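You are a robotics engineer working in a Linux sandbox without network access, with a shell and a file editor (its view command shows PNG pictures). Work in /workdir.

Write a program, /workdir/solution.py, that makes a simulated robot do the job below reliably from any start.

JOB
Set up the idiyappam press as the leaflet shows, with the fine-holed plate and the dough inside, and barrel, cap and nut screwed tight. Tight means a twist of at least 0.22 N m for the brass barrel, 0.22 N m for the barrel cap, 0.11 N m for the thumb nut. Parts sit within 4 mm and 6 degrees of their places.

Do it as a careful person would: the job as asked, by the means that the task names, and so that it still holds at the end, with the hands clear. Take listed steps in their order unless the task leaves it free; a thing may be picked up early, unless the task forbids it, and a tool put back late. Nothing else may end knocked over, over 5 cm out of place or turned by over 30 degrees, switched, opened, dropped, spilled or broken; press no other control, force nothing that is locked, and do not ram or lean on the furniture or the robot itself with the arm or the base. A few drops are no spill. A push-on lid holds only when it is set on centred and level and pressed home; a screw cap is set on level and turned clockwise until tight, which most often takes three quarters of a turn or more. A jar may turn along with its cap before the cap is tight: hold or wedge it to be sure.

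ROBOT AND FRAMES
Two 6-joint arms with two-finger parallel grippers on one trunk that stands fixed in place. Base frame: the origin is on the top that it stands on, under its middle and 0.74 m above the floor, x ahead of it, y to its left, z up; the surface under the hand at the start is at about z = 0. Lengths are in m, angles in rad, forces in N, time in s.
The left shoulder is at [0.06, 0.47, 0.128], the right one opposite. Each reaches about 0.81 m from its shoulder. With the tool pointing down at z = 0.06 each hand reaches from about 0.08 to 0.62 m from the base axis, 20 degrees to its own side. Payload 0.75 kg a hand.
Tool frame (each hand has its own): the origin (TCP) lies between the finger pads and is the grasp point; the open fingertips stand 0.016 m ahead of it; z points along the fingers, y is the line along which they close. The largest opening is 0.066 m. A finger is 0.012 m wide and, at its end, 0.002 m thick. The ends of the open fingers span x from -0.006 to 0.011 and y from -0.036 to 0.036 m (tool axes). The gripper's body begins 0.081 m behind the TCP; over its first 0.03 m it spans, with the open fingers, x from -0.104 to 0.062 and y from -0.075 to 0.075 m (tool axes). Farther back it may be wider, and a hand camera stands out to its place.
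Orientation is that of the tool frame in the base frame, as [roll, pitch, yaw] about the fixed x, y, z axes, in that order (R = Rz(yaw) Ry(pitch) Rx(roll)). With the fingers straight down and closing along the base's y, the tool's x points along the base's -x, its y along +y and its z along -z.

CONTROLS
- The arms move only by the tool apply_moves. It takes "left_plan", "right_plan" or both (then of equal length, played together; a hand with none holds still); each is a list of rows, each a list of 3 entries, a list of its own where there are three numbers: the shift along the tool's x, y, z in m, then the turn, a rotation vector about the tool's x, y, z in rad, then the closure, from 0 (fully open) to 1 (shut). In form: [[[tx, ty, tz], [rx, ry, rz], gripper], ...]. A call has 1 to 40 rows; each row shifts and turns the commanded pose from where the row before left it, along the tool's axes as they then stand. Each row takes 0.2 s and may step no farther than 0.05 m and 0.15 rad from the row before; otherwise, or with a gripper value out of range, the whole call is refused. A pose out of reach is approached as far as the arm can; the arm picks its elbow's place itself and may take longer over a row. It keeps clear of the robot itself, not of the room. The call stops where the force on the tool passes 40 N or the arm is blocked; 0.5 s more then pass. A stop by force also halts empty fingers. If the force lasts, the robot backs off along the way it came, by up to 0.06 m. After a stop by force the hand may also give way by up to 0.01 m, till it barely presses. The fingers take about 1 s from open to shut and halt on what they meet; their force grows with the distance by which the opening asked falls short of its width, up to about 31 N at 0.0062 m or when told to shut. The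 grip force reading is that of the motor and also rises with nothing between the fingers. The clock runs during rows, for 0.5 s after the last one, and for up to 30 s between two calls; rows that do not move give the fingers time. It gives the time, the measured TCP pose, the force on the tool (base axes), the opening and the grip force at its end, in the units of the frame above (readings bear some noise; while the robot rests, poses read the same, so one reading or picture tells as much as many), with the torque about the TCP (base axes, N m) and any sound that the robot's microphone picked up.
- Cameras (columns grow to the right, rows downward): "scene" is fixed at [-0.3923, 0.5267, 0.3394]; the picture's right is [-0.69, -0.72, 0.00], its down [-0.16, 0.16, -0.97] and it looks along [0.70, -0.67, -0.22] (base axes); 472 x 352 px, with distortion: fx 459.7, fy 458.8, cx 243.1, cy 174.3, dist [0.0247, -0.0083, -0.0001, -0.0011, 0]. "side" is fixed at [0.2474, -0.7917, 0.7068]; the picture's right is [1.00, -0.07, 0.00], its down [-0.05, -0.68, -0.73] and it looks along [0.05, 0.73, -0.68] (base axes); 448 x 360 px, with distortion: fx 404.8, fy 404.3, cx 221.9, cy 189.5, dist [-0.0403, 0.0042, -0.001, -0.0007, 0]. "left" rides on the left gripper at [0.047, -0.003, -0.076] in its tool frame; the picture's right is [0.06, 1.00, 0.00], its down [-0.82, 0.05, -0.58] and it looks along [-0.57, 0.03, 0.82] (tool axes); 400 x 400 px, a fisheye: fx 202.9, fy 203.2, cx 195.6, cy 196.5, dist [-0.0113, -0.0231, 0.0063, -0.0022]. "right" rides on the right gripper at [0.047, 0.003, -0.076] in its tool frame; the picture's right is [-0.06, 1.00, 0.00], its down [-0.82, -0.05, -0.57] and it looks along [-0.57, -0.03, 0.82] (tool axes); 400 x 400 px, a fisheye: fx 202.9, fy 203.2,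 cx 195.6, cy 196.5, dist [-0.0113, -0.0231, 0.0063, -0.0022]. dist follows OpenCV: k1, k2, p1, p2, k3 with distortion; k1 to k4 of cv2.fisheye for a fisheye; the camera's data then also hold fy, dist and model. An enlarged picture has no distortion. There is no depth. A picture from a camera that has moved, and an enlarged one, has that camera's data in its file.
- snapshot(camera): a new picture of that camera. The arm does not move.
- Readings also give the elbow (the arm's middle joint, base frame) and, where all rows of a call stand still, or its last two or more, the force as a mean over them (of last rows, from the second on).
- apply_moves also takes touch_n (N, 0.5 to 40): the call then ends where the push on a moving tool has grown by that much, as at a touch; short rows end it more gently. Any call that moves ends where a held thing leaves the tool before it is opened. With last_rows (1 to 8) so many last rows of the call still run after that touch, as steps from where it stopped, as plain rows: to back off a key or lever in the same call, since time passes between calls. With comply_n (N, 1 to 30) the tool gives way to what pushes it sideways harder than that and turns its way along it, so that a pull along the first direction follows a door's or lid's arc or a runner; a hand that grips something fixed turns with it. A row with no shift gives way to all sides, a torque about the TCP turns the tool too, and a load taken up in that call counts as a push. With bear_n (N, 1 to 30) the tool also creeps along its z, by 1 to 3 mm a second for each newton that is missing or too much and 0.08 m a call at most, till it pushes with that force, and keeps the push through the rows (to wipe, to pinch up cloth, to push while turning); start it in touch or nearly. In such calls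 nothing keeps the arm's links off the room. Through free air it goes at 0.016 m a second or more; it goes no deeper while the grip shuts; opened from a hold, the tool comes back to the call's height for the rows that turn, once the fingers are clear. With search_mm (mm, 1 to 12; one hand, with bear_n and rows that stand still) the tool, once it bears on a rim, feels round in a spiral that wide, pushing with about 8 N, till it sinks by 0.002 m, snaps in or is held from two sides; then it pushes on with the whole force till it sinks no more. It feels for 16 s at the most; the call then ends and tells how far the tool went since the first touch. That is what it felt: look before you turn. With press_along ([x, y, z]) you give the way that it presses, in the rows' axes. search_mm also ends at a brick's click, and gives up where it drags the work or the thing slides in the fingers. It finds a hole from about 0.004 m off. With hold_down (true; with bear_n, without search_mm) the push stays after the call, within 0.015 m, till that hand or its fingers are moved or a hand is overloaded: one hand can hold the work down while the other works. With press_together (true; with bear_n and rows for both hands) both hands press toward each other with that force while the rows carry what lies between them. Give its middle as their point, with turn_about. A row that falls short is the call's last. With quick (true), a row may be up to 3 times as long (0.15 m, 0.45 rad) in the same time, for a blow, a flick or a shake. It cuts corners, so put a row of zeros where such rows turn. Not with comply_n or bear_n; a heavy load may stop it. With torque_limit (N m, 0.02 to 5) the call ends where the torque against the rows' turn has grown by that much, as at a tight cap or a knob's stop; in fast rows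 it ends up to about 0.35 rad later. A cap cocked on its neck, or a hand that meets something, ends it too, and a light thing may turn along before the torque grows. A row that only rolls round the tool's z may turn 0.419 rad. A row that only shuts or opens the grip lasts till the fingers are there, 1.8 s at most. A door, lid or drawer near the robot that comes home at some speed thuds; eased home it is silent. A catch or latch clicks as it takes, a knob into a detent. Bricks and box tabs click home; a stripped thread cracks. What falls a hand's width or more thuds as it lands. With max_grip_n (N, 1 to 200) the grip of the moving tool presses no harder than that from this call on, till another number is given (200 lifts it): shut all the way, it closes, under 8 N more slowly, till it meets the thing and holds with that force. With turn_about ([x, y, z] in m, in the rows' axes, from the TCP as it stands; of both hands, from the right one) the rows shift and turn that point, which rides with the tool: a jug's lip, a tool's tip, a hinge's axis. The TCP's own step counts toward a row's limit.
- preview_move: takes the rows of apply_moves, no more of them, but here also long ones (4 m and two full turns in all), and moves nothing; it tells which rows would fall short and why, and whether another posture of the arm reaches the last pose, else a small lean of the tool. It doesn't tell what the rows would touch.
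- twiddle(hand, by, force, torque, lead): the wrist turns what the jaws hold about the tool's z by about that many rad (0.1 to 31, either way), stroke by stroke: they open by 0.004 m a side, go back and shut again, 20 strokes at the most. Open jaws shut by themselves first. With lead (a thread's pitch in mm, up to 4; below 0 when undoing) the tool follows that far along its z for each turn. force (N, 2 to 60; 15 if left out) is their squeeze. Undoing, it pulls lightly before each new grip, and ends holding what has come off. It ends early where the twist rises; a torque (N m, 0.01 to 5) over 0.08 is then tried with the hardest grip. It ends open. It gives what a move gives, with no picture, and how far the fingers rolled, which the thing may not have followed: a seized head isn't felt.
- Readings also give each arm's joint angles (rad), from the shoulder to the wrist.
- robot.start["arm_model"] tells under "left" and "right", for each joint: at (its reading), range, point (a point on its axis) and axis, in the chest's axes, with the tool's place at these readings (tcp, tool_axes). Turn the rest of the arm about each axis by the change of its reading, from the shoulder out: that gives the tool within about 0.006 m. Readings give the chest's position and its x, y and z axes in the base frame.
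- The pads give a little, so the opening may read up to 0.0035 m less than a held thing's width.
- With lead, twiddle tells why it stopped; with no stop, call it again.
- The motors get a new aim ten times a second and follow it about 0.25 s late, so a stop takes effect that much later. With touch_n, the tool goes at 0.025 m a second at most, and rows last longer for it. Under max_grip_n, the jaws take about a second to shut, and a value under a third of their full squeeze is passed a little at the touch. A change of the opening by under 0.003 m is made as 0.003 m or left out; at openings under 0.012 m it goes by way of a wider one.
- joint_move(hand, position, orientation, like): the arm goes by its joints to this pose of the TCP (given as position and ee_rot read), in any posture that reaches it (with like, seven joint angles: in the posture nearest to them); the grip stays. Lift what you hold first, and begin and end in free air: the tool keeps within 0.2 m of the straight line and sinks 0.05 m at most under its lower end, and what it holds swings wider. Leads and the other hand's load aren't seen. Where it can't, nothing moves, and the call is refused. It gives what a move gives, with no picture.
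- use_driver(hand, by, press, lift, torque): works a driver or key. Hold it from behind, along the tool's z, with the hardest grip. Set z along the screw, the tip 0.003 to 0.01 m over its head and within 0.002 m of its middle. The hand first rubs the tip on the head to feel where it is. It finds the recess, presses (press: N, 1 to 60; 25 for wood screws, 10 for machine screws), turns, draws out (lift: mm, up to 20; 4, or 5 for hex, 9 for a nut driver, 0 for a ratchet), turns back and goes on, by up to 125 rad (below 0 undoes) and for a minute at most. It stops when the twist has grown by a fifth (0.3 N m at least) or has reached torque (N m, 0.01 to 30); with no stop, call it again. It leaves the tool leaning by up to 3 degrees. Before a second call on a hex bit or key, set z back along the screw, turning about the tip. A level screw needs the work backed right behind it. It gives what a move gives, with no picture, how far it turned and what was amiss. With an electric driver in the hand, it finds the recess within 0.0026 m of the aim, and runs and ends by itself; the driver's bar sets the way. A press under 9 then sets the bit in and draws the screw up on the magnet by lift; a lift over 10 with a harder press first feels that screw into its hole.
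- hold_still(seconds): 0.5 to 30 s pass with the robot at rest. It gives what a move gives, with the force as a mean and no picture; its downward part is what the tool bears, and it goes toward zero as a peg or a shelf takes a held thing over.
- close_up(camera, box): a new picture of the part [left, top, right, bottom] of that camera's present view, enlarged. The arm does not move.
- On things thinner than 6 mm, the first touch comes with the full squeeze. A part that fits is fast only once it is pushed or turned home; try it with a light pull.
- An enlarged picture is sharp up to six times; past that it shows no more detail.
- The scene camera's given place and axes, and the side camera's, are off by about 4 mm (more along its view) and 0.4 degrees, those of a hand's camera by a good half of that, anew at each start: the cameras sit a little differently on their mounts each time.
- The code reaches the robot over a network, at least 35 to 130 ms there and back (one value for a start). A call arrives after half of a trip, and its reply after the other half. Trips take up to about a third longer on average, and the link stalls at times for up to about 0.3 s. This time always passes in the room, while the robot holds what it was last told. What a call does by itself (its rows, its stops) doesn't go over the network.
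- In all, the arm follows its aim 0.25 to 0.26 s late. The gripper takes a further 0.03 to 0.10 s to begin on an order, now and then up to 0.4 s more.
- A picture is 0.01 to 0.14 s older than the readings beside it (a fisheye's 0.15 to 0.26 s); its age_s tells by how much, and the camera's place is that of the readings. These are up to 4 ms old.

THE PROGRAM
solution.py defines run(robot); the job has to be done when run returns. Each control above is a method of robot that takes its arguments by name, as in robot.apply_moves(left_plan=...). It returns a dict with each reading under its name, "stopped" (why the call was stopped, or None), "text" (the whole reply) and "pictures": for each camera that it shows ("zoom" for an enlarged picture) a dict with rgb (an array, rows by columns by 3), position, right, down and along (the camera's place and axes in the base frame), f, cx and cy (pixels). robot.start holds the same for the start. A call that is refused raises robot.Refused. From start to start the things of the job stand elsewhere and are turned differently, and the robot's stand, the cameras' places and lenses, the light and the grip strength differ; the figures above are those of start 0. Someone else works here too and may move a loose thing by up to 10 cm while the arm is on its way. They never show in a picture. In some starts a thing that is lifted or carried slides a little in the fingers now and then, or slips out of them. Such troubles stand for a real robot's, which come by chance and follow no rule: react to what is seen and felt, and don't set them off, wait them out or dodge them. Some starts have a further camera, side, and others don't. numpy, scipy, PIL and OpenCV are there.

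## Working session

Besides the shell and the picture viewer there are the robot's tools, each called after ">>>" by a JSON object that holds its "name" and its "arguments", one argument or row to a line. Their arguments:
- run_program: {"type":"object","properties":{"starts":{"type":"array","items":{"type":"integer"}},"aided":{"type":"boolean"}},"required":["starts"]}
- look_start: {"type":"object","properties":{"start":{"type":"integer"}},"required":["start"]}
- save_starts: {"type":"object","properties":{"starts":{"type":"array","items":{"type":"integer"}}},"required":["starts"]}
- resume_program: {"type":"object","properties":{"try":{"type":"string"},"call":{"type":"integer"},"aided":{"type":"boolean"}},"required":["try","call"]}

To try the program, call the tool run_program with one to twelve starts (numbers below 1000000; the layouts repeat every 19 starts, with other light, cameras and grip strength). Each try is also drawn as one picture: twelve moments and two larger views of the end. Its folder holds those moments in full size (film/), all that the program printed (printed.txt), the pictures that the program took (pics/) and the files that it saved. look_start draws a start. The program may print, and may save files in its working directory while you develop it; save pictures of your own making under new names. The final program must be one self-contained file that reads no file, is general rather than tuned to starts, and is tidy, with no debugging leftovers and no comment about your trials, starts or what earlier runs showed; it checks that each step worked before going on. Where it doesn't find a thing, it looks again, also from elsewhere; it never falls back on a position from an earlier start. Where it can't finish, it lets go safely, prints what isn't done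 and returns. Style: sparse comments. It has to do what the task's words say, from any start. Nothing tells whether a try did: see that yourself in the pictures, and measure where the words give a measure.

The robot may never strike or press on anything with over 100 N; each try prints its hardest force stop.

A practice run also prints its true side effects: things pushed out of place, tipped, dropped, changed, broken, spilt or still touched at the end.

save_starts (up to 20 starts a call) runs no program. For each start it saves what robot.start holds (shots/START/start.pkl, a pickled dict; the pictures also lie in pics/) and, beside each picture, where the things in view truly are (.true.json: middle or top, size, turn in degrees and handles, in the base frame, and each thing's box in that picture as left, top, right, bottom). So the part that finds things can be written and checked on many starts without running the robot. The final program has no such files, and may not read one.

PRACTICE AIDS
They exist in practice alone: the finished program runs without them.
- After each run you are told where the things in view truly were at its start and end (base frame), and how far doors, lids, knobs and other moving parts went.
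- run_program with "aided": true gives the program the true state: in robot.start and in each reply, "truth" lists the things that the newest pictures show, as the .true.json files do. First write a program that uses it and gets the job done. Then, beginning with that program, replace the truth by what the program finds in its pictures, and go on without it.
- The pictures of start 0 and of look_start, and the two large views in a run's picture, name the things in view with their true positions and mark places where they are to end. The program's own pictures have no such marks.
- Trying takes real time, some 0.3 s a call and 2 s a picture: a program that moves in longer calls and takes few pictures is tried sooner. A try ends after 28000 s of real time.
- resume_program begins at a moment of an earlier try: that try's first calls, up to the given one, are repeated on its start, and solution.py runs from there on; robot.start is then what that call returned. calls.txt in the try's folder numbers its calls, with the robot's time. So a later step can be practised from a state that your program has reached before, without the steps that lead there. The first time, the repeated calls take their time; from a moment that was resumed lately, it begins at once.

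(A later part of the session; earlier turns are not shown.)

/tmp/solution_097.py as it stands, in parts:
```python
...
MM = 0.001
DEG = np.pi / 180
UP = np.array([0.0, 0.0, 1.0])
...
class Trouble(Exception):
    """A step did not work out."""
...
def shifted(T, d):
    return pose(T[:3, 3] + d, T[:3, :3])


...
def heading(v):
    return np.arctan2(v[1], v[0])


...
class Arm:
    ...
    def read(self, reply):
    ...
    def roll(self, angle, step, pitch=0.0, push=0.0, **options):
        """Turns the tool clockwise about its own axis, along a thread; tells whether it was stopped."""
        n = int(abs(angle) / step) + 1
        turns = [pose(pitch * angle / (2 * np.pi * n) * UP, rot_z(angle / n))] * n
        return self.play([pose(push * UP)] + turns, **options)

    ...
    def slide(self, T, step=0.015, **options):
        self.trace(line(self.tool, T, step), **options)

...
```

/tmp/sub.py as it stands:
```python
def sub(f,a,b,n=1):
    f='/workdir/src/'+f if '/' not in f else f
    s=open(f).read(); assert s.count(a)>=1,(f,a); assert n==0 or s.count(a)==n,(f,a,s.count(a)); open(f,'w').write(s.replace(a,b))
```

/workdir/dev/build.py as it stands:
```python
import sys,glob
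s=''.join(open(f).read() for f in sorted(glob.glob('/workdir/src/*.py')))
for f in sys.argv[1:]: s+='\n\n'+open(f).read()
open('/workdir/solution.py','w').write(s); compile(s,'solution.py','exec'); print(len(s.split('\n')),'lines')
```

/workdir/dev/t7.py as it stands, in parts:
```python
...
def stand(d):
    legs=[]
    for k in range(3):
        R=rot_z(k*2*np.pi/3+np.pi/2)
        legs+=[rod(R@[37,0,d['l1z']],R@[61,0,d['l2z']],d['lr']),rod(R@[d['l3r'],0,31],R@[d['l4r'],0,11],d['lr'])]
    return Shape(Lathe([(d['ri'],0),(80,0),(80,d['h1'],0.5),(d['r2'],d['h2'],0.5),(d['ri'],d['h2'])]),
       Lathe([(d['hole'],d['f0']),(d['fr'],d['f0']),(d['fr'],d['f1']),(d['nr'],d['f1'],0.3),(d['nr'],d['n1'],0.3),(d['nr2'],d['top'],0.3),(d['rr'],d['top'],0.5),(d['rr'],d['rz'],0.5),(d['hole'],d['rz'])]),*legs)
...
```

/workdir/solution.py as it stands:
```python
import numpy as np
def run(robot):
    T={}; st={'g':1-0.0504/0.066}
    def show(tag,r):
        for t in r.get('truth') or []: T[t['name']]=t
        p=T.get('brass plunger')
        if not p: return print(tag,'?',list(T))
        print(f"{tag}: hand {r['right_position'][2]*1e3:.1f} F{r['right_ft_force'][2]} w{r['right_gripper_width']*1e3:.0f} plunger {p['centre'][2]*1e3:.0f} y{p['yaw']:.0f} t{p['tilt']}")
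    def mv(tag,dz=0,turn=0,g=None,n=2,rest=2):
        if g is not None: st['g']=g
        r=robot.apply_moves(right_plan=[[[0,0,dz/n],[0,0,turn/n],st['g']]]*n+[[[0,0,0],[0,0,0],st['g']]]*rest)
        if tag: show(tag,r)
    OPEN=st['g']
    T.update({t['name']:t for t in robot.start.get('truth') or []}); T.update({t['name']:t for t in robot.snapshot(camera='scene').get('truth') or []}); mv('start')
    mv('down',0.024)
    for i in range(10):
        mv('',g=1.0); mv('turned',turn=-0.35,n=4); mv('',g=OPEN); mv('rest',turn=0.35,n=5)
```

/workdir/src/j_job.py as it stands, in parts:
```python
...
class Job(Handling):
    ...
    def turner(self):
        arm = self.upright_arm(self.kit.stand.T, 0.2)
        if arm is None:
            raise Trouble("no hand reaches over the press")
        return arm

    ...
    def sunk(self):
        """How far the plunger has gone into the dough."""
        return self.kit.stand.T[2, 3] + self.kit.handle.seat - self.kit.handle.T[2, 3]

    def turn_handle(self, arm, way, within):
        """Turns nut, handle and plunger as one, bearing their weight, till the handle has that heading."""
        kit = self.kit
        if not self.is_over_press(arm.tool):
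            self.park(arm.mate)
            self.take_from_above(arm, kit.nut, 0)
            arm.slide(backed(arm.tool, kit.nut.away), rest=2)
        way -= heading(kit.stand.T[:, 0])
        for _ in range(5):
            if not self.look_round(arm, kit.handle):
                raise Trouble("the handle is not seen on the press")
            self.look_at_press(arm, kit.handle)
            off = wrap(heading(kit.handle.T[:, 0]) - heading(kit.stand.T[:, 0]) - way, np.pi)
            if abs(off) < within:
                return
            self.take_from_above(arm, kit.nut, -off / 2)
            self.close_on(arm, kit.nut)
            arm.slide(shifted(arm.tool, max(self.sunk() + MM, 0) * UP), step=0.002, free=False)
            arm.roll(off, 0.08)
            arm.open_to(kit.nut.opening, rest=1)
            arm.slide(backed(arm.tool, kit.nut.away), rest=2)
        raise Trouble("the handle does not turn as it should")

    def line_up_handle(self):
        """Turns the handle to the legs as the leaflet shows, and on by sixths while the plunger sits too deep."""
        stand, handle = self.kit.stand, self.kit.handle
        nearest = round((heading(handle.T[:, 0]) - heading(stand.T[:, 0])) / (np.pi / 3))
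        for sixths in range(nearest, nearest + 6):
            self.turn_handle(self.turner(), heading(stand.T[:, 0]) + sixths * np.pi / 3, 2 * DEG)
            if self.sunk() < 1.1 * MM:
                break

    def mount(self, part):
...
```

>>> {"name": "resume_program", "arguments": {
  "try": "099_start241",
  "call": 754,
  "aided": true
}}

```text
start 241: the program ran to its end; ended at 1278 s after 43 calls; force stops 0; side effects: none; picture: runs/104_start241/film.png
truly, at the start (base frame, m): press stand middle [0.258, -0.046, 0.036], turned -74.0 degrees; fine-holed plate middle [0.429, 0.246, 0.026], turned -101.0 degrees; dough roll middle [0.242, 0.265, 0.027], turned -88.0 degrees; brass plunger middle [0.264, -0.483, 0.053], turned -143.0 degrees; cross handle middle [0.251, -0.258, 0.008], turned 27.0 degrees; brass barrel middle [0.317, 0.143, 0.029], turned 3.0 degrees; barrel cap middle [0.439, -0.116, 0.012], turned 104.0 degrees; thumb nut middle [0.321, -0.351, 0.01], turned 44.0 degrees; slotted plate middle [0.413, 0.167, 0.026], turned -71.0 degrees; steel saucer middle [0.242, 0.265, 0.006], turned -88.0 degrees; leaflet middle [0.648, -0.165, 0.133], turned -91.0 degrees; plate rest middle [0.429, 0.246, 0.011], turned -101.0 degrees; star plate middle [0.445, 0.324, 0.026], turned -101.0 degrees
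truly, at the end (base frame, m): press stand middle [0.257, -0.046, 0.036], turned -75.0 degrees; brass plunger middle [0.257, -0.045, 0.172], turned -99.0 degrees; cross handle middle [0.257, -0.045, 0.205], turned 172.0 degrees; brass barrel middle [0.257, -0.046, 0.1], turned -120.0 degrees; barrel cap middle [0.257, -0.046, 0.14], turned -118.0 degrees; thumb nut middle [0.257, -0.045, 0.223], turned -114.0 degrees; star plate middle [0.445, 0.324, 0.026], turned -101.0 degrees; slotted plate middle [0.413, 0.167, 0.026], turned -71.0 degrees; steel saucer middle [0.242, 0.266, 0.006], turned -88.0 degrees; plate rest middle [0.429, 0.246, 0.011], turned -101.0 degrees; leaflet middle [0.648, -0.165, 0.133], turned -91.0 degrees; steel canister middle [0.69, 0.52, 0.068], turned -76.0 degrees
start: hand 256.7 F-3.1 w50 plunger 169 y74 t0
down: hand 226.2 F3.5 w50 plunger 169 y74 t0
turned: hand 226.5 F1.5 w26 plunger 170 y94 t1
rest: hand 226.1 F5.1 w50 plunger 169 y91 t0
turned: hand 226.7 F1.9 w27 plunger 170 y110 t1
rest: hand 227.5 F1.0 w50 plunger 171 y110 t0
turned: hand 229.1 F0.3 w26 plunger 172 y129 t0
rest: hand 230.0 F-0.1 w50 plunger 171 y129 t0
turned: hand 230.4 F-0.7 w27 plunger 172 y149 t1
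rest: hand 229.6 F1.5 w50 plunger 171 y149 t0
turned: hand 229.1 F3.8 w26 plunger 171 y168 t0
rest: hand 229.4 F1.0 w50 plunger 171 y168 t0
turned: hand 229.4 F4.3 w27 plunger 171 y-172 t0
rest: hand 230.0 F-2.8 w50 plunger 171 y-172 t0
turned: hand 230.1 F1.8 w26 plunger 172 y-156 t0
rest: hand 231.3 F0.3 w50 plunger 171 y-156 t0
turned: hand 229.7 F2.4 w27 plunger 170 y-136 t0
rest: hand 229.8 F1.2 w50 plunger 171 y-136 t0
turned: hand 229.6 F-0.2 w26 plunger 171 y-119 t0
rest: hand 229.5 F1.1 w50 plunger 171 y-119 t0
turned: hand 229.9 F-0.3 w27 plunger 171 y-99 t0
rest: hand 230.3 F-3.2 w50 plunger 172 y-99 t0
```

```bash
cd /workdir && python3 dev/build.py && for r in runs/100_start241 runs/100_start236 runs/100_start213; do echo == $r; ls $r | head -12 | tr '\n' ' '; f=$(ls $r/*.txt | grep -v -e calls -e printed | head -1); grep -n -e "HEIGHT" -e "turn_handle" -e "line_up" $f | tail -40 | cut -c1-150; done; sed -n 80,140p dev/o_dev.py
```

```text
2149 lines
== runs/100_start241
calls.txt ck_0.pkl ck_120.pkl ck_172.pkl ck_212.pkl ck_250.pkl ck_304.pkl ck_361.pkl ck_396.pkl ck_427.pkl ck_61.pkl ck_91.pkl 519: 501  820       HEIGHT {'dough roll': 98.0, 'brass plunger': 173.0} [0.039, 0.039, 0.045] tilt 0
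525: 505  825        HEIGHT {'dough roll': 98.0, 'brass plunger': 174.0} [0.039, 0.039, 0.045] tilt 0
528: 506  833       HEIGHT {'dough roll': 99.0, 'brass plunger': 174.0} [0.039, 0.039, 0.045] tilt 0
531: 508  835       HEIGHT {'dough roll': 98.0, 'brass plunger': 174.0} [0.039, 0.039, 0.045] tilt 0
535: 509  838       HEIGHT {'dough roll': 98.0, 'brass plunger': 173.0} [0.039, 0.039, 0.045] tilt 0
545: 515  847       HEIGHT {'dough roll': 99.0, 'brass plunger': 174.0} [0.039, 0.039, 0.045] tilt 0
547: 516  848       HEIGHT {'dough roll': 98.0, 'brass plunger': 172.0} [0.039, 0.039, 0.045] tilt 0
548: 517  849       HEIGHT {'dough roll': 98.0, 'brass plunger': 173.0} [0.039, 0.039, 0.045] tilt 0
570: 533  866     HEIGHT {'dough roll': 98.0, 'brass plunger': 172.0} [0.039, 0.039, 0.045] tilt 0
572: 534  866     HEIGHT {'dough roll': 97.0, 'brass plunger': 171.0} [0.039, 0.039, 0.045] tilt 0
575: 536  876    turn_handle right 4.1888 0.1047
584: 544  884      HEIGHT {'dough roll': 98.0, 'brass plunger': 172.0} [0.039, 0.039, 0.045] tilt 0
587: 545  884     HEIGHT {'dough roll': 98.0, 'brass plunger': 173.0} [0.039, 0.039, 0.045] tilt 0
589: 546  889     HEIGHT {'dough roll': 99.0, 'brass plunger': 174.0} [0.039, 0.039, 0.045] tilt 0
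591: 547  891     HEIGHT {'dough roll': 98.0, 'brass plunger': 172.0} [0.039, 0.039, 0.045] tilt 0
593: 548  893     HEIGHT {'dough roll': 97.0, 'brass plunger': 171.0} [0.039, 0.039, 0.045] tilt 0
606: 563  911       HEIGHT {'dough roll': 98.0, 'brass plunger': 172.0} [0.039, 0.039, 0.045] tilt 0
615: 569  921       HEIGHT {'dough roll': 97.0, 'brass plunger': 171.0} [0.039, 0.039, 0.045] tilt 0
617: 571  923       HEIGHT {'dough roll': 98.0, 'brass plunger': 172.0} [0.039, 0.039, 0.045] tilt 0
632: 581  934       HEIGHT {'dough roll': 98.0, 'brass plunger': 173.0} [0.039, 0.039, 0.045] tilt 0
636: 583  936     HEIGHT {'dough roll': 98.0, 'brass plunger': 172.0} [0.039, 0.039, 0.045] tilt 0
644: 589  944   line_up_handle
645: 589  944    turn_handle right -2.3499 0.0349
657: 599  959     HEIGHT {'dough roll': 98.0, 'brass plunger': 173.0} [0.039, 0.039, 0.045] tilt 0
659: 600  961     HEIGHT {'dough roll': 98.0, 'brass plunger': 172.0} [0.039, 0.039, 0.045] tilt 0
661: 601  962     HEIGHT {'dough roll': 97.0, 'brass plunger': 171.0} [0.039, 0.039, 0.045] tilt 0
666: 604  962    turn_handle right -1.3025 0.0349
678: 614  975     HEIGHT {'dough roll': 98.0, 'brass plunger': 172.0} [0.039, 0.039, 0.045] tilt 0
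680: 615  978     HEIGHT {'dough roll': 99.0, 'brass plunger': 174.0} [0.039, 0.039, 0.045] tilt 0
682: 616  980     HEIGHT {'dough roll': 98.0, 'brass plunger': 172.0} [0.039, 0.039, 0.045] tilt 0
684: 617  981     HEIGHT {'dough roll': 97.0, 'brass plunger': 171.0} [0.039, 0.039, 0.045] tilt 0
689: 620  981    turn_handle right -0.2565 0.0349
700: 629  993     HEIGHT {'dough roll': 98.0, 'brass plunger': 173.0} [0.039, 0.039, 0.045] tilt 0
708: 635 1000    turn_handle right 0.7921 0.0349
720: 646 1013      HEIGHT {'dough roll': 99.0, 'brass plunger': 174.0} [0.039, 0.039, 0.045] tilt 0
725: 649 1020     HEIGHT {'dough roll': 98.0, 'brass plunger': 173.0} [0.039, 0.039, 0.045] tilt 0
731: 653 1022    turn_handle right 1.8397 0.0349
740: 661 1033      HEIGHT {'dough roll': 99.0, 'brass plunger': 174.0} [0.039, 0.039, 0.045] tilt 0
745: 664 1040     HEIGHT {'dough roll': 98.0, 'brass plunger': 173.0} [0.039, 0.039, 0.045] tilt 0
751: 668 1041   -> line_up_handle  sunk 0.4 true [0.257, -0.047, 0.173] yaw 15.0 tilt 0
== runs/100_start236
calls.txt ck_0.pkl ck_112.pkl ck_162.pkl ck_231.pkl ck_268.pkl ck_308.pkl ck_383.pkl ck_446.pkl ck_506.pkl ck_541.pkl ck_62.pkl 445: 533  791       HEIGHT {'dough roll': 98.0, 'brass plunger': 173.0} [0.039, 0.039, 0.045] tilt 0
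447: 534  792       HEIGHT {'dough roll': 97.0, 'brass plunger': 171.0} [0.039, 0.039, 0.045] tilt 0
471: 551  815      HEIGHT {'dough roll': 98.0, 'brass plunger': 172.0} [0.039, 0.039, 0.045] tilt 0
476: 553  822       HEIGHT {'dough roll': 98.0, 'brass plunger': 173.0} [0.039, 0.039, 0.045] tilt 0
485: 562  830       HEIGHT {'dough roll': 99.0, 'brass plunger': 173.0} [0.039, 0.039, 0.045] tilt 0
494: 568  843       HEIGHT {'dough roll': 98.0, 'brass plunger': 173.0} [0.039, 0.039, 0.045] tilt 0
500: 571  848       HEIGHT {'dough roll': 99.0, 'brass plunger': 173.0} [0.039, 0.039, 0.045] tilt 0
511: 580  856        HEIGHT {'dough roll': 98.0, 'brass plunger': 173.0} [0.039, 0.039, 0.045] tilt 0
519: 584  871       HEIGHT {'dough roll': 99.0, 'brass plunger': 173.0} [0.039, 0.039, 0.045] tilt 0
530: 593  879        HEIGHT {'dough roll': 99.0, 'brass plunger': 174.0} [0.039, 0.039, 0.045] tilt 0
533: 594  888       HEIGHT {'dough roll': 99.0, 'brass plunger': 175.0} [0.039, 0.039, 0.045] tilt 0
536: 596  890       HEIGHT {'dough roll': 99.0, 'brass plunger': 174.0} [0.039, 0.039, 0.045] tilt 0
547: 604  898       HEIGHT {'dough roll': 99.0, 'brass plunger': 173.0} [0.039, 0.039, 0.045] tilt 0
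549: 605  899       HEIGHT {'dough roll': 99.0, 'brass plunger': 174.0} [0.039, 0.039, 0.045] tilt 0
554: 607  910       HEIGHT {'dough roll': 99.0, 'brass plunger': 175.0} [0.039, 0.039, 0.045] tilt 0
557: 609  912       HEIGHT {'dough roll': 99.0, 'brass plunger': 174.0} [0.039, 0.039, 0.045] tilt 0
578: 623  938       HEIGHT {'dough roll': 99.0, 'brass plunger': 173.0} [0.039, 0.039, 0.045] tilt 0
584: 627  942        HEIGHT {'dough roll': 99.0, 'brass plunger': 174.0} [0.039, 0.039, 0.045] tilt 0
587: 628  950       HEIGHT {'dough roll': 99.0, 'brass plunger': 175.0} [0.039, 0.039, 0.045] tilt 0
590: 630  952       HEIGHT {'dough roll': 99.0, 'brass plunger': 174.0} [0.039, 0.039, 0.045] tilt 0
623: 652  989       HEIGHT {'dough roll': 98.0, 'brass plunger': 174.0} [0.039, 0.039, 0.045] tilt 0
626: 654  991       HEIGHT {'dough roll': 99.0, 'brass plunger': 174.0} [0.039, 0.039, 0.045] tilt 0
639: 663  999       HEIGHT {'dough roll': 98.0, 'brass plunger': 173.0} [0.039, 0.039, 0.045] tilt 0
643: 666 1003     HEIGHT {'dough roll': 98.0, 'brass plunger': 172.0} [0.039, 0.039, 0.045] tilt 0
647: 669 1012    turn_handle left 2.0944 0.1047
656: 677 1021      HEIGHT {'dough roll': 97.0, 'brass plunger': 171.0} [0.039, 0.039, 0.045] tilt 0
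659: 678 1022     HEIGHT {'dough roll': 98.0, 'brass plunger': 173.0} [0.039, 0.039, 0.045] tilt 0
661: 679 1026     HEIGHT {'dough roll': 98.0, 'brass plunger': 172.0} [0.039, 0.039, 0.045] tilt 0
663: 680 1028     HEIGHT {'dough roll': 98.0, 'brass plunger': 173.0} [0.039, 0.039, 0.045] tilt 0
677: 695 1046       HEIGHT {'dough roll': 99.0, 'brass plunger': 173.0} [0.039, 0.039, 0.045] tilt 0
679: 697 1047       HEIGHT {'dough roll': 99.0, 'brass plunger': 174.0} [0.039, 0.039, 0.045] tilt 0
693: 706 1061       HEIGHT {'dough roll': 99.0, 'brass plunger': 173.0} [0.039, 0.039, 0.045] tilt 0
696: 708 1062       HEIGHT {'dough roll': 98.0, 'brass plunger': 173.0} [0.039, 0.039, 0.045] tilt 0
704: 714 1067        HEIGHT {'dough roll': 99.0, 'brass plunger': 174.0} [0.039, 0.039, 0.045] tilt 0
708: 715 1069       HEIGHT {'dough roll': 98.0, 'brass plunger': 173.0} [0.039, 0.039, 0.045] tilt 0
720: 725 1081   line_up_handle
721: 725 1081    turn_handle left 2.3810 0.0349
732: 735 1094      HEIGHT {'dough roll': 99.0, 'brass plunger': 174.0} [0.039, 0.039, 0.045] tilt 0
737: 738 1098     HEIGHT {'dough roll': 98.0, 'brass plunger': 173.0} [0.039, 0.039, 0.045] tilt 0
743: 742 1099   -> line_up_handle  sunk -0.1 true [0.263, 0.034, 0.173] yaw 137.0 tilt 0
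== runs/100_start213
calls.txt ck_0.pkl ck_120.pkl ck_186.pkl ck_222.pkl ck_259.pkl ck_328.pkl ck_387.pkl ck_443.pkl ck_473.pkl ck_61.pkl ck_90.pkl 418: 469  681    HEIGHT {'dough roll': 97.0, 'brass plunger': 171.0} [0.039, 0.039, 0.045] tilt 0
438: 485  708       HEIGHT {'dough roll': 98.0, 'brass plunger': 172.0} [0.039, 0.039, 0.045] tilt 0
451: 497  726       HEIGHT {'dough roll': 98.0, 'brass plunger': 173.0} [0.039, 0.039, 0.045] tilt 0
465: 506  744       HEIGHT {'dough roll': 99.0, 'brass plunger': 174.0} [0.039, 0.039, 0.045] tilt 0
468: 508  746       HEIGHT {'dough roll': 98.0, 'brass plunger': 174.0} [0.039, 0.039, 0.045] tilt 0
472: 509  747       HEIGHT {'dough roll': 98.0, 'brass plunger': 173.0} [0.039, 0.039, 0.045] tilt 0
500: 530  786       HEIGHT {'dough roll': 99.0, 'brass plunger': 174.0} [0.039, 0.039, 0.045] tilt 0
503: 532  788       HEIGHT {'dough roll': 98.0, 'brass plunger': 174.0} [0.039, 0.039, 0.045] tilt 0
507: 533  789       HEIGHT {'dough roll': 99.0, 'brass plunger': 174.0} [0.039, 0.039, 0.045] tilt 0
523: 544  812       HEIGHT {'dough roll': 98.0, 'brass plunger': 173.0} [0.039, 0.039, 0.045] tilt 0
529: 548  816        HEIGHT {'dough roll': 99.0, 'brass plunger': 174.0} [0.039, 0.039, 0.045] tilt 0
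534: 551  826       HEIGHT {'dough roll': 99.0, 'brass plunger': 173.0} [0.039, 0.039, 0.045] tilt 0
538: 552  829       HEIGHT {'dough roll': 98.0, 'brass plunger': 173.0} [0.039, 0.039, 0.045] tilt 0
547: 558  842       HEIGHT {'dough roll': 99.0, 'brass plunger': 174.0} [0.039, 0.039, 0.045] tilt 0
550: 560  844       HEIGHT {'dough roll': 98.0, 'brass plunger': 173.0} [0.039, 0.039, 0.045] tilt 0
559: 565  851        HEIGHT {'dough roll': 99.0, 'brass plunger': 174.0} [0.039, 0.039, 0.045] tilt 0
564: 567  855       HEIGHT {'dough roll': 98.0, 'brass plunger': 173.0} [0.039, 0.039, 0.045] tilt 0
565: 568  856       HEIGHT {'dough roll': 99.0, 'brass plunger': 174.0} [0.039, 0.039, 0.045] tilt 0
580: 579  867        HEIGHT {'dough roll': 98.0, 'brass plunger': 173.0} [0.039, 0.039, 0.045] tilt 0
591: 587  881    turn_handle left 2.0944 0.1047
605: 599  891     HEIGHT {'dough roll': 99.0, 'brass plunger': 174.0} [0.039, 0.039, 0.045] tilt 0
608: 601  897     HEIGHT {'dough roll': 98.0, 'brass plunger': 172.0} [0.039, 0.039, 0.045] tilt 0
627: 621  920        HEIGHT {'dough roll': 98.0, 'brass plunger': 173.0} [0.039, 0.039, 0.045] tilt 0
649: 636  940     HEIGHT {'dough roll': 98.0, 'brass plunger': 172.0} [0.039, 0.039, 0.045] tilt 0
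650: 637  941     HEIGHT {'dough roll': 97.0, 'brass plunger': 171.0} [0.039, 0.039, 0.045] tilt 0
658: 642  948   line_up_handle
659: 642  948    turn_handle left 2.2899 0.0349
668: 650  957      HEIGHT {'dough roll': 98.0, 'brass plunger': 173.0} [0.039, 0.039, 0.045] tilt 0
671: 651  958     HEIGHT {'dough roll': 99.0, 'brass plunger': 174.0} [0.039, 0.039, 0.045] tilt 0
674: 653  960     HEIGHT {'dough roll': 98.0, 'brass plunger': 172.0} [0.039, 0.039, 0.045] tilt 0
676: 654  962     HEIGHT {'dough roll': 97.0, 'brass plunger': 171.0} [0.039, 0.039, 0.045] tilt 0
681: 657  962    turn_handle left 3.3389 0.0349
690: 665  970      HEIGHT {'dough roll': 98.0, 'brass plunger': 172.0} [0.039, 0.039, 0.045] tilt 0
693: 666  971     HEIGHT {'dough roll': 98.0, 'brass plunger': 173.0} [0.039, 0.039, 0.045] tilt 0
695: 667  974     HEIGHT {'dough roll': 99.0, 'brass plunger': 174.0} [0.039, 0.039, 0.045] tilt 1
697: 668  976     HEIGHT {'dough roll': 98.0, 'brass plunger': 172.0} [0.039, 0.039, 0.045] tilt 0
699: 669  977     HEIGHT {'dough roll': 97.0, 'brass plunger': 171.0} [0.039, 0.039, 0.045] tilt 0
704: 672  977    turn_handle left 4.3855 0.0349
717: 683  987     HEIGHT {'dough roll': 98.0, 'brass plunger': 173.0} [0.039, 0.039, 0.045] tilt 0
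725: 689  994   -> line_up_handle  sunk 0.8 true [0.234, 0.031, 0.173] yaw -19.0 tilt 0
        shown=a[1:] if owner and owner is not Arm else a
        if before: before(*a)
        say(name,*[brief(x) for x in shown]); DEPTH[0]+=1; t=time.process_time()
        try: r=g(*a,**k)
        except Trouble as e: say('x',e); raise
        finally: DEPTH[0]-=1
        t=time.process_time()-t
        if r is not None or after: say('->',name,'' if r is None else brief(r),after(*a) if after else '')
        return r
    if owner: setattr(owner,name,f)
    else: globals()[name]=f
for _n in('lay_handle_flat','draw_out','put_down','set_aside','free_hands','pick','put_on','is_seated','turn_handle','look_round','screw','screw_against','place_stand','make_way','slide_stand','calibrate','find_press','find_on_press'):
    traced(Job,_n)
traced(Job,'recover',before=lambda J,p:ckpt(J,'recover'))
traced(Job,'take_stock',lambda J,p:errs(J))
traced(Job,'search',lambda J,v,t:errs(J,[t])+' '+brief(t.T)+' '+tr(t.name))
traced(Job,'set_nut_on'); traced(Job,'line_up_handle',lambda J:f'sunk {J.sunk()*1e3:.1f} '+tr('plunger')); traced(Job,'handle_height',lambda J,a:f'nut {a.load.T[2,3]*1e3:.1f}')
_vfs=Job.view_from_sides
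def vfs(J,thing,spot):
    n=RB.n; V=_vfs(J,thing,spot); say('spot',spot,'views',len(V)); ckpt(J,f'viewed from {n}'); return V
Job.view_from_sides=vfs
traced(Job,'mount',lambda J,p:tr(p.name),lambda J,p:ckpt(J,'mount '+p.name))
traced(Job,'tighten',lambda J,p:tr(p.name),lambda J,p:ckpt(J,'tighten '+p.name))
traced(Job,'close_on',lambda J,a,p:f'w{a.width*1e3:.1f}')
traced(Job,'stroke',lambda J,a,p,*_:tr(p.name)+f' z{a.tool[2,3]*1e3:.1f}')
traced(Job,'lower',lambda J,a,T,*_:f'left {(gap(a.load.T,T)*SC).round(1)}')
traced(None,'hole_count')
traced(Job,'insert',before=lambda J,a,p,T:say('entry',(gap(p.T,T)*SC).round(1)))
_trace=Arm.trace
def _tr(a,poses,**k):
    if len(poses)==len(SPIRAL) and a.load and k.get('rest')==1 and norm(poses[0][:3,3]-poses[-1][:3,3])<0.001:
        z=a.tool[2,3]; _trace(a,poses,**k); say(f'wiggle {(z-poses[-1][2,3])*1e3:.1f}>{(a.tool[2,3]-poses[-1][2,3])*1e3:.1f} at {a.load.T[2,3]*1e3:.0f}')
    else: _trace(a,poses,**k)
Arm.trace=_tr
_next_hop=next_hop
def next_hop(part,*a,**k):
    r=_next_hop(part,*a,**k)
    if r is None: say('hop none'); return r
    arm,G,stop=r; say('hop',part.name[:7],arm.side,'tilt',round(np.arccos(np.clip(-G[2,2],-1,1))/DEG),None if stop is None else brief(stop[0])); return r
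def go(J):
    J.work(); print('left to do:',[p.name for p in J.to_do],f'calls {RB.n} t {RB.t:.0f} cpu {time.process_time():.0f}')
def run(robot):
    global RB,LOGF,JOB
    RB=Log(robot); LOGF=open('log.txt','w')
    try:
        JOB=restore(Job,RB,RESUME) if RESUME else Job(RB)
        go(JOB)
    except Exception: print(traceback.format_exc()[-1200:])
    finally: RB.save()
def reread(J,n):
    RB.n=n
    for a in J.arms: a.read(RB.start); a.aim=None; a.closure=float(np.clip(1-a.width/OPENING,0,1))
def yaws(tag,*names):
    RB.snapshot(camera='scene'); print(tag,' '.join(f"{n} {RB.truth[NM[n]]['yaw']:.0f} z{RB.truth[NM[n]]['centre'][2]}" for n in names))
```

```bash
cd /workdir && cat > /tmp/e20.py <<'EOF'
exec(open('/tmp/sub.py').read())
sub('j_job.py','''    def turn_handle(self, arm, way, within):
        """Turns nut, handle and plunger as one, bearing their weight, till the handle has that heading."""''','''    def turn_handle(self, arm, way, within, lifted=True):
        """Turns nut, handle and plunger as one, lifted or resting on the dough, till the handle has that heading."""''')
sub('j_job.py','''            arm.slide(shifted(arm.tool, max(self.sunk() + MM, 0) * UP), step=0.002, free=False)
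            arm.roll(off, 0.08)''','''            if lifted or off < 0:
                arm.slide(shifted(arm.tool, max(self.sunk() + MM, 0) * UP), step=0.002, free=False)
            arm.roll(off, 0.08)''')
sub('j_job.py','''        for sixths in range(nearest, nearest + 6):
            self.turn_handle(self.turner(), heading(stand.T[:, 0]) + sixths * np.pi / 3, 2 * DEG)
            if self.sunk() < 1.1 * MM:
                break
''','''        for sixths in range(14):
            way = heading(stand.T[:, 0]) + (nearest - sixths) * np.pi / 3
            self.turn_handle(self.turner(), way, 2 * DEG, lifted=sixths % 3 < 2)
            if self.sunk() < (1.1 if sixths < 5 else 3.3) * MM:
                return
        raise Trouble("the plunger sits too deep in the dough")
''')
EOF
python3 /tmp/e20.py && cp -r src /tmp/src_bak14 && python3 dev/build.py && python3 -m py_compile solution.py && awk 'length>120' solution.py | wc -l && cp solution.py /tmp/solution_105.py && diff /tmp/solution_097.py solution.py
```

```text
2152 lines
0
2055,2056c2055,2056
<     def turn_handle(self, arm, way, within):
<         """Turns nut, handle and plunger as one, bearing their weight, till the handle has that heading."""
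---
>     def turn_handle(self, arm, way, within, lifted=True):
>         """Turns nut, handle and plunger as one, lifted or resting on the dough, till the handle has that heading."""
2072c2072,2073
<             arm.slide(shifted(arm.tool, max(self.sunk() + MM, 0) * UP), step=0.002, free=False)
---
>             if lifted or off < 0:
>                 arm.slide(shifted(arm.tool, max(self.sunk() + MM, 0) * UP), step=0.002, free=False)
2082,2085c2083,2088
<         for sixths in range(nearest, nearest + 6):
<             self.turn_handle(self.turner(), heading(stand.T[:, 0]) + sixths * np.pi / 3, 2 * DEG)
<             if self.sunk() < 1.1 * MM:
<                 break
---
>         for sixths in range(14):
>             way = heading(stand.T[:, 0]) + (nearest - sixths) * np.pi / 3
>             self.turn_handle(self.turner(), way, 2 * DEG, lifted=sixths % 3 < 2)
>             if self.sunk() < (1.1 if sixths < 5 else 3.3) * MM:
>                 return
>         raise Trouble("the plunger sits too deep in the dough")
```

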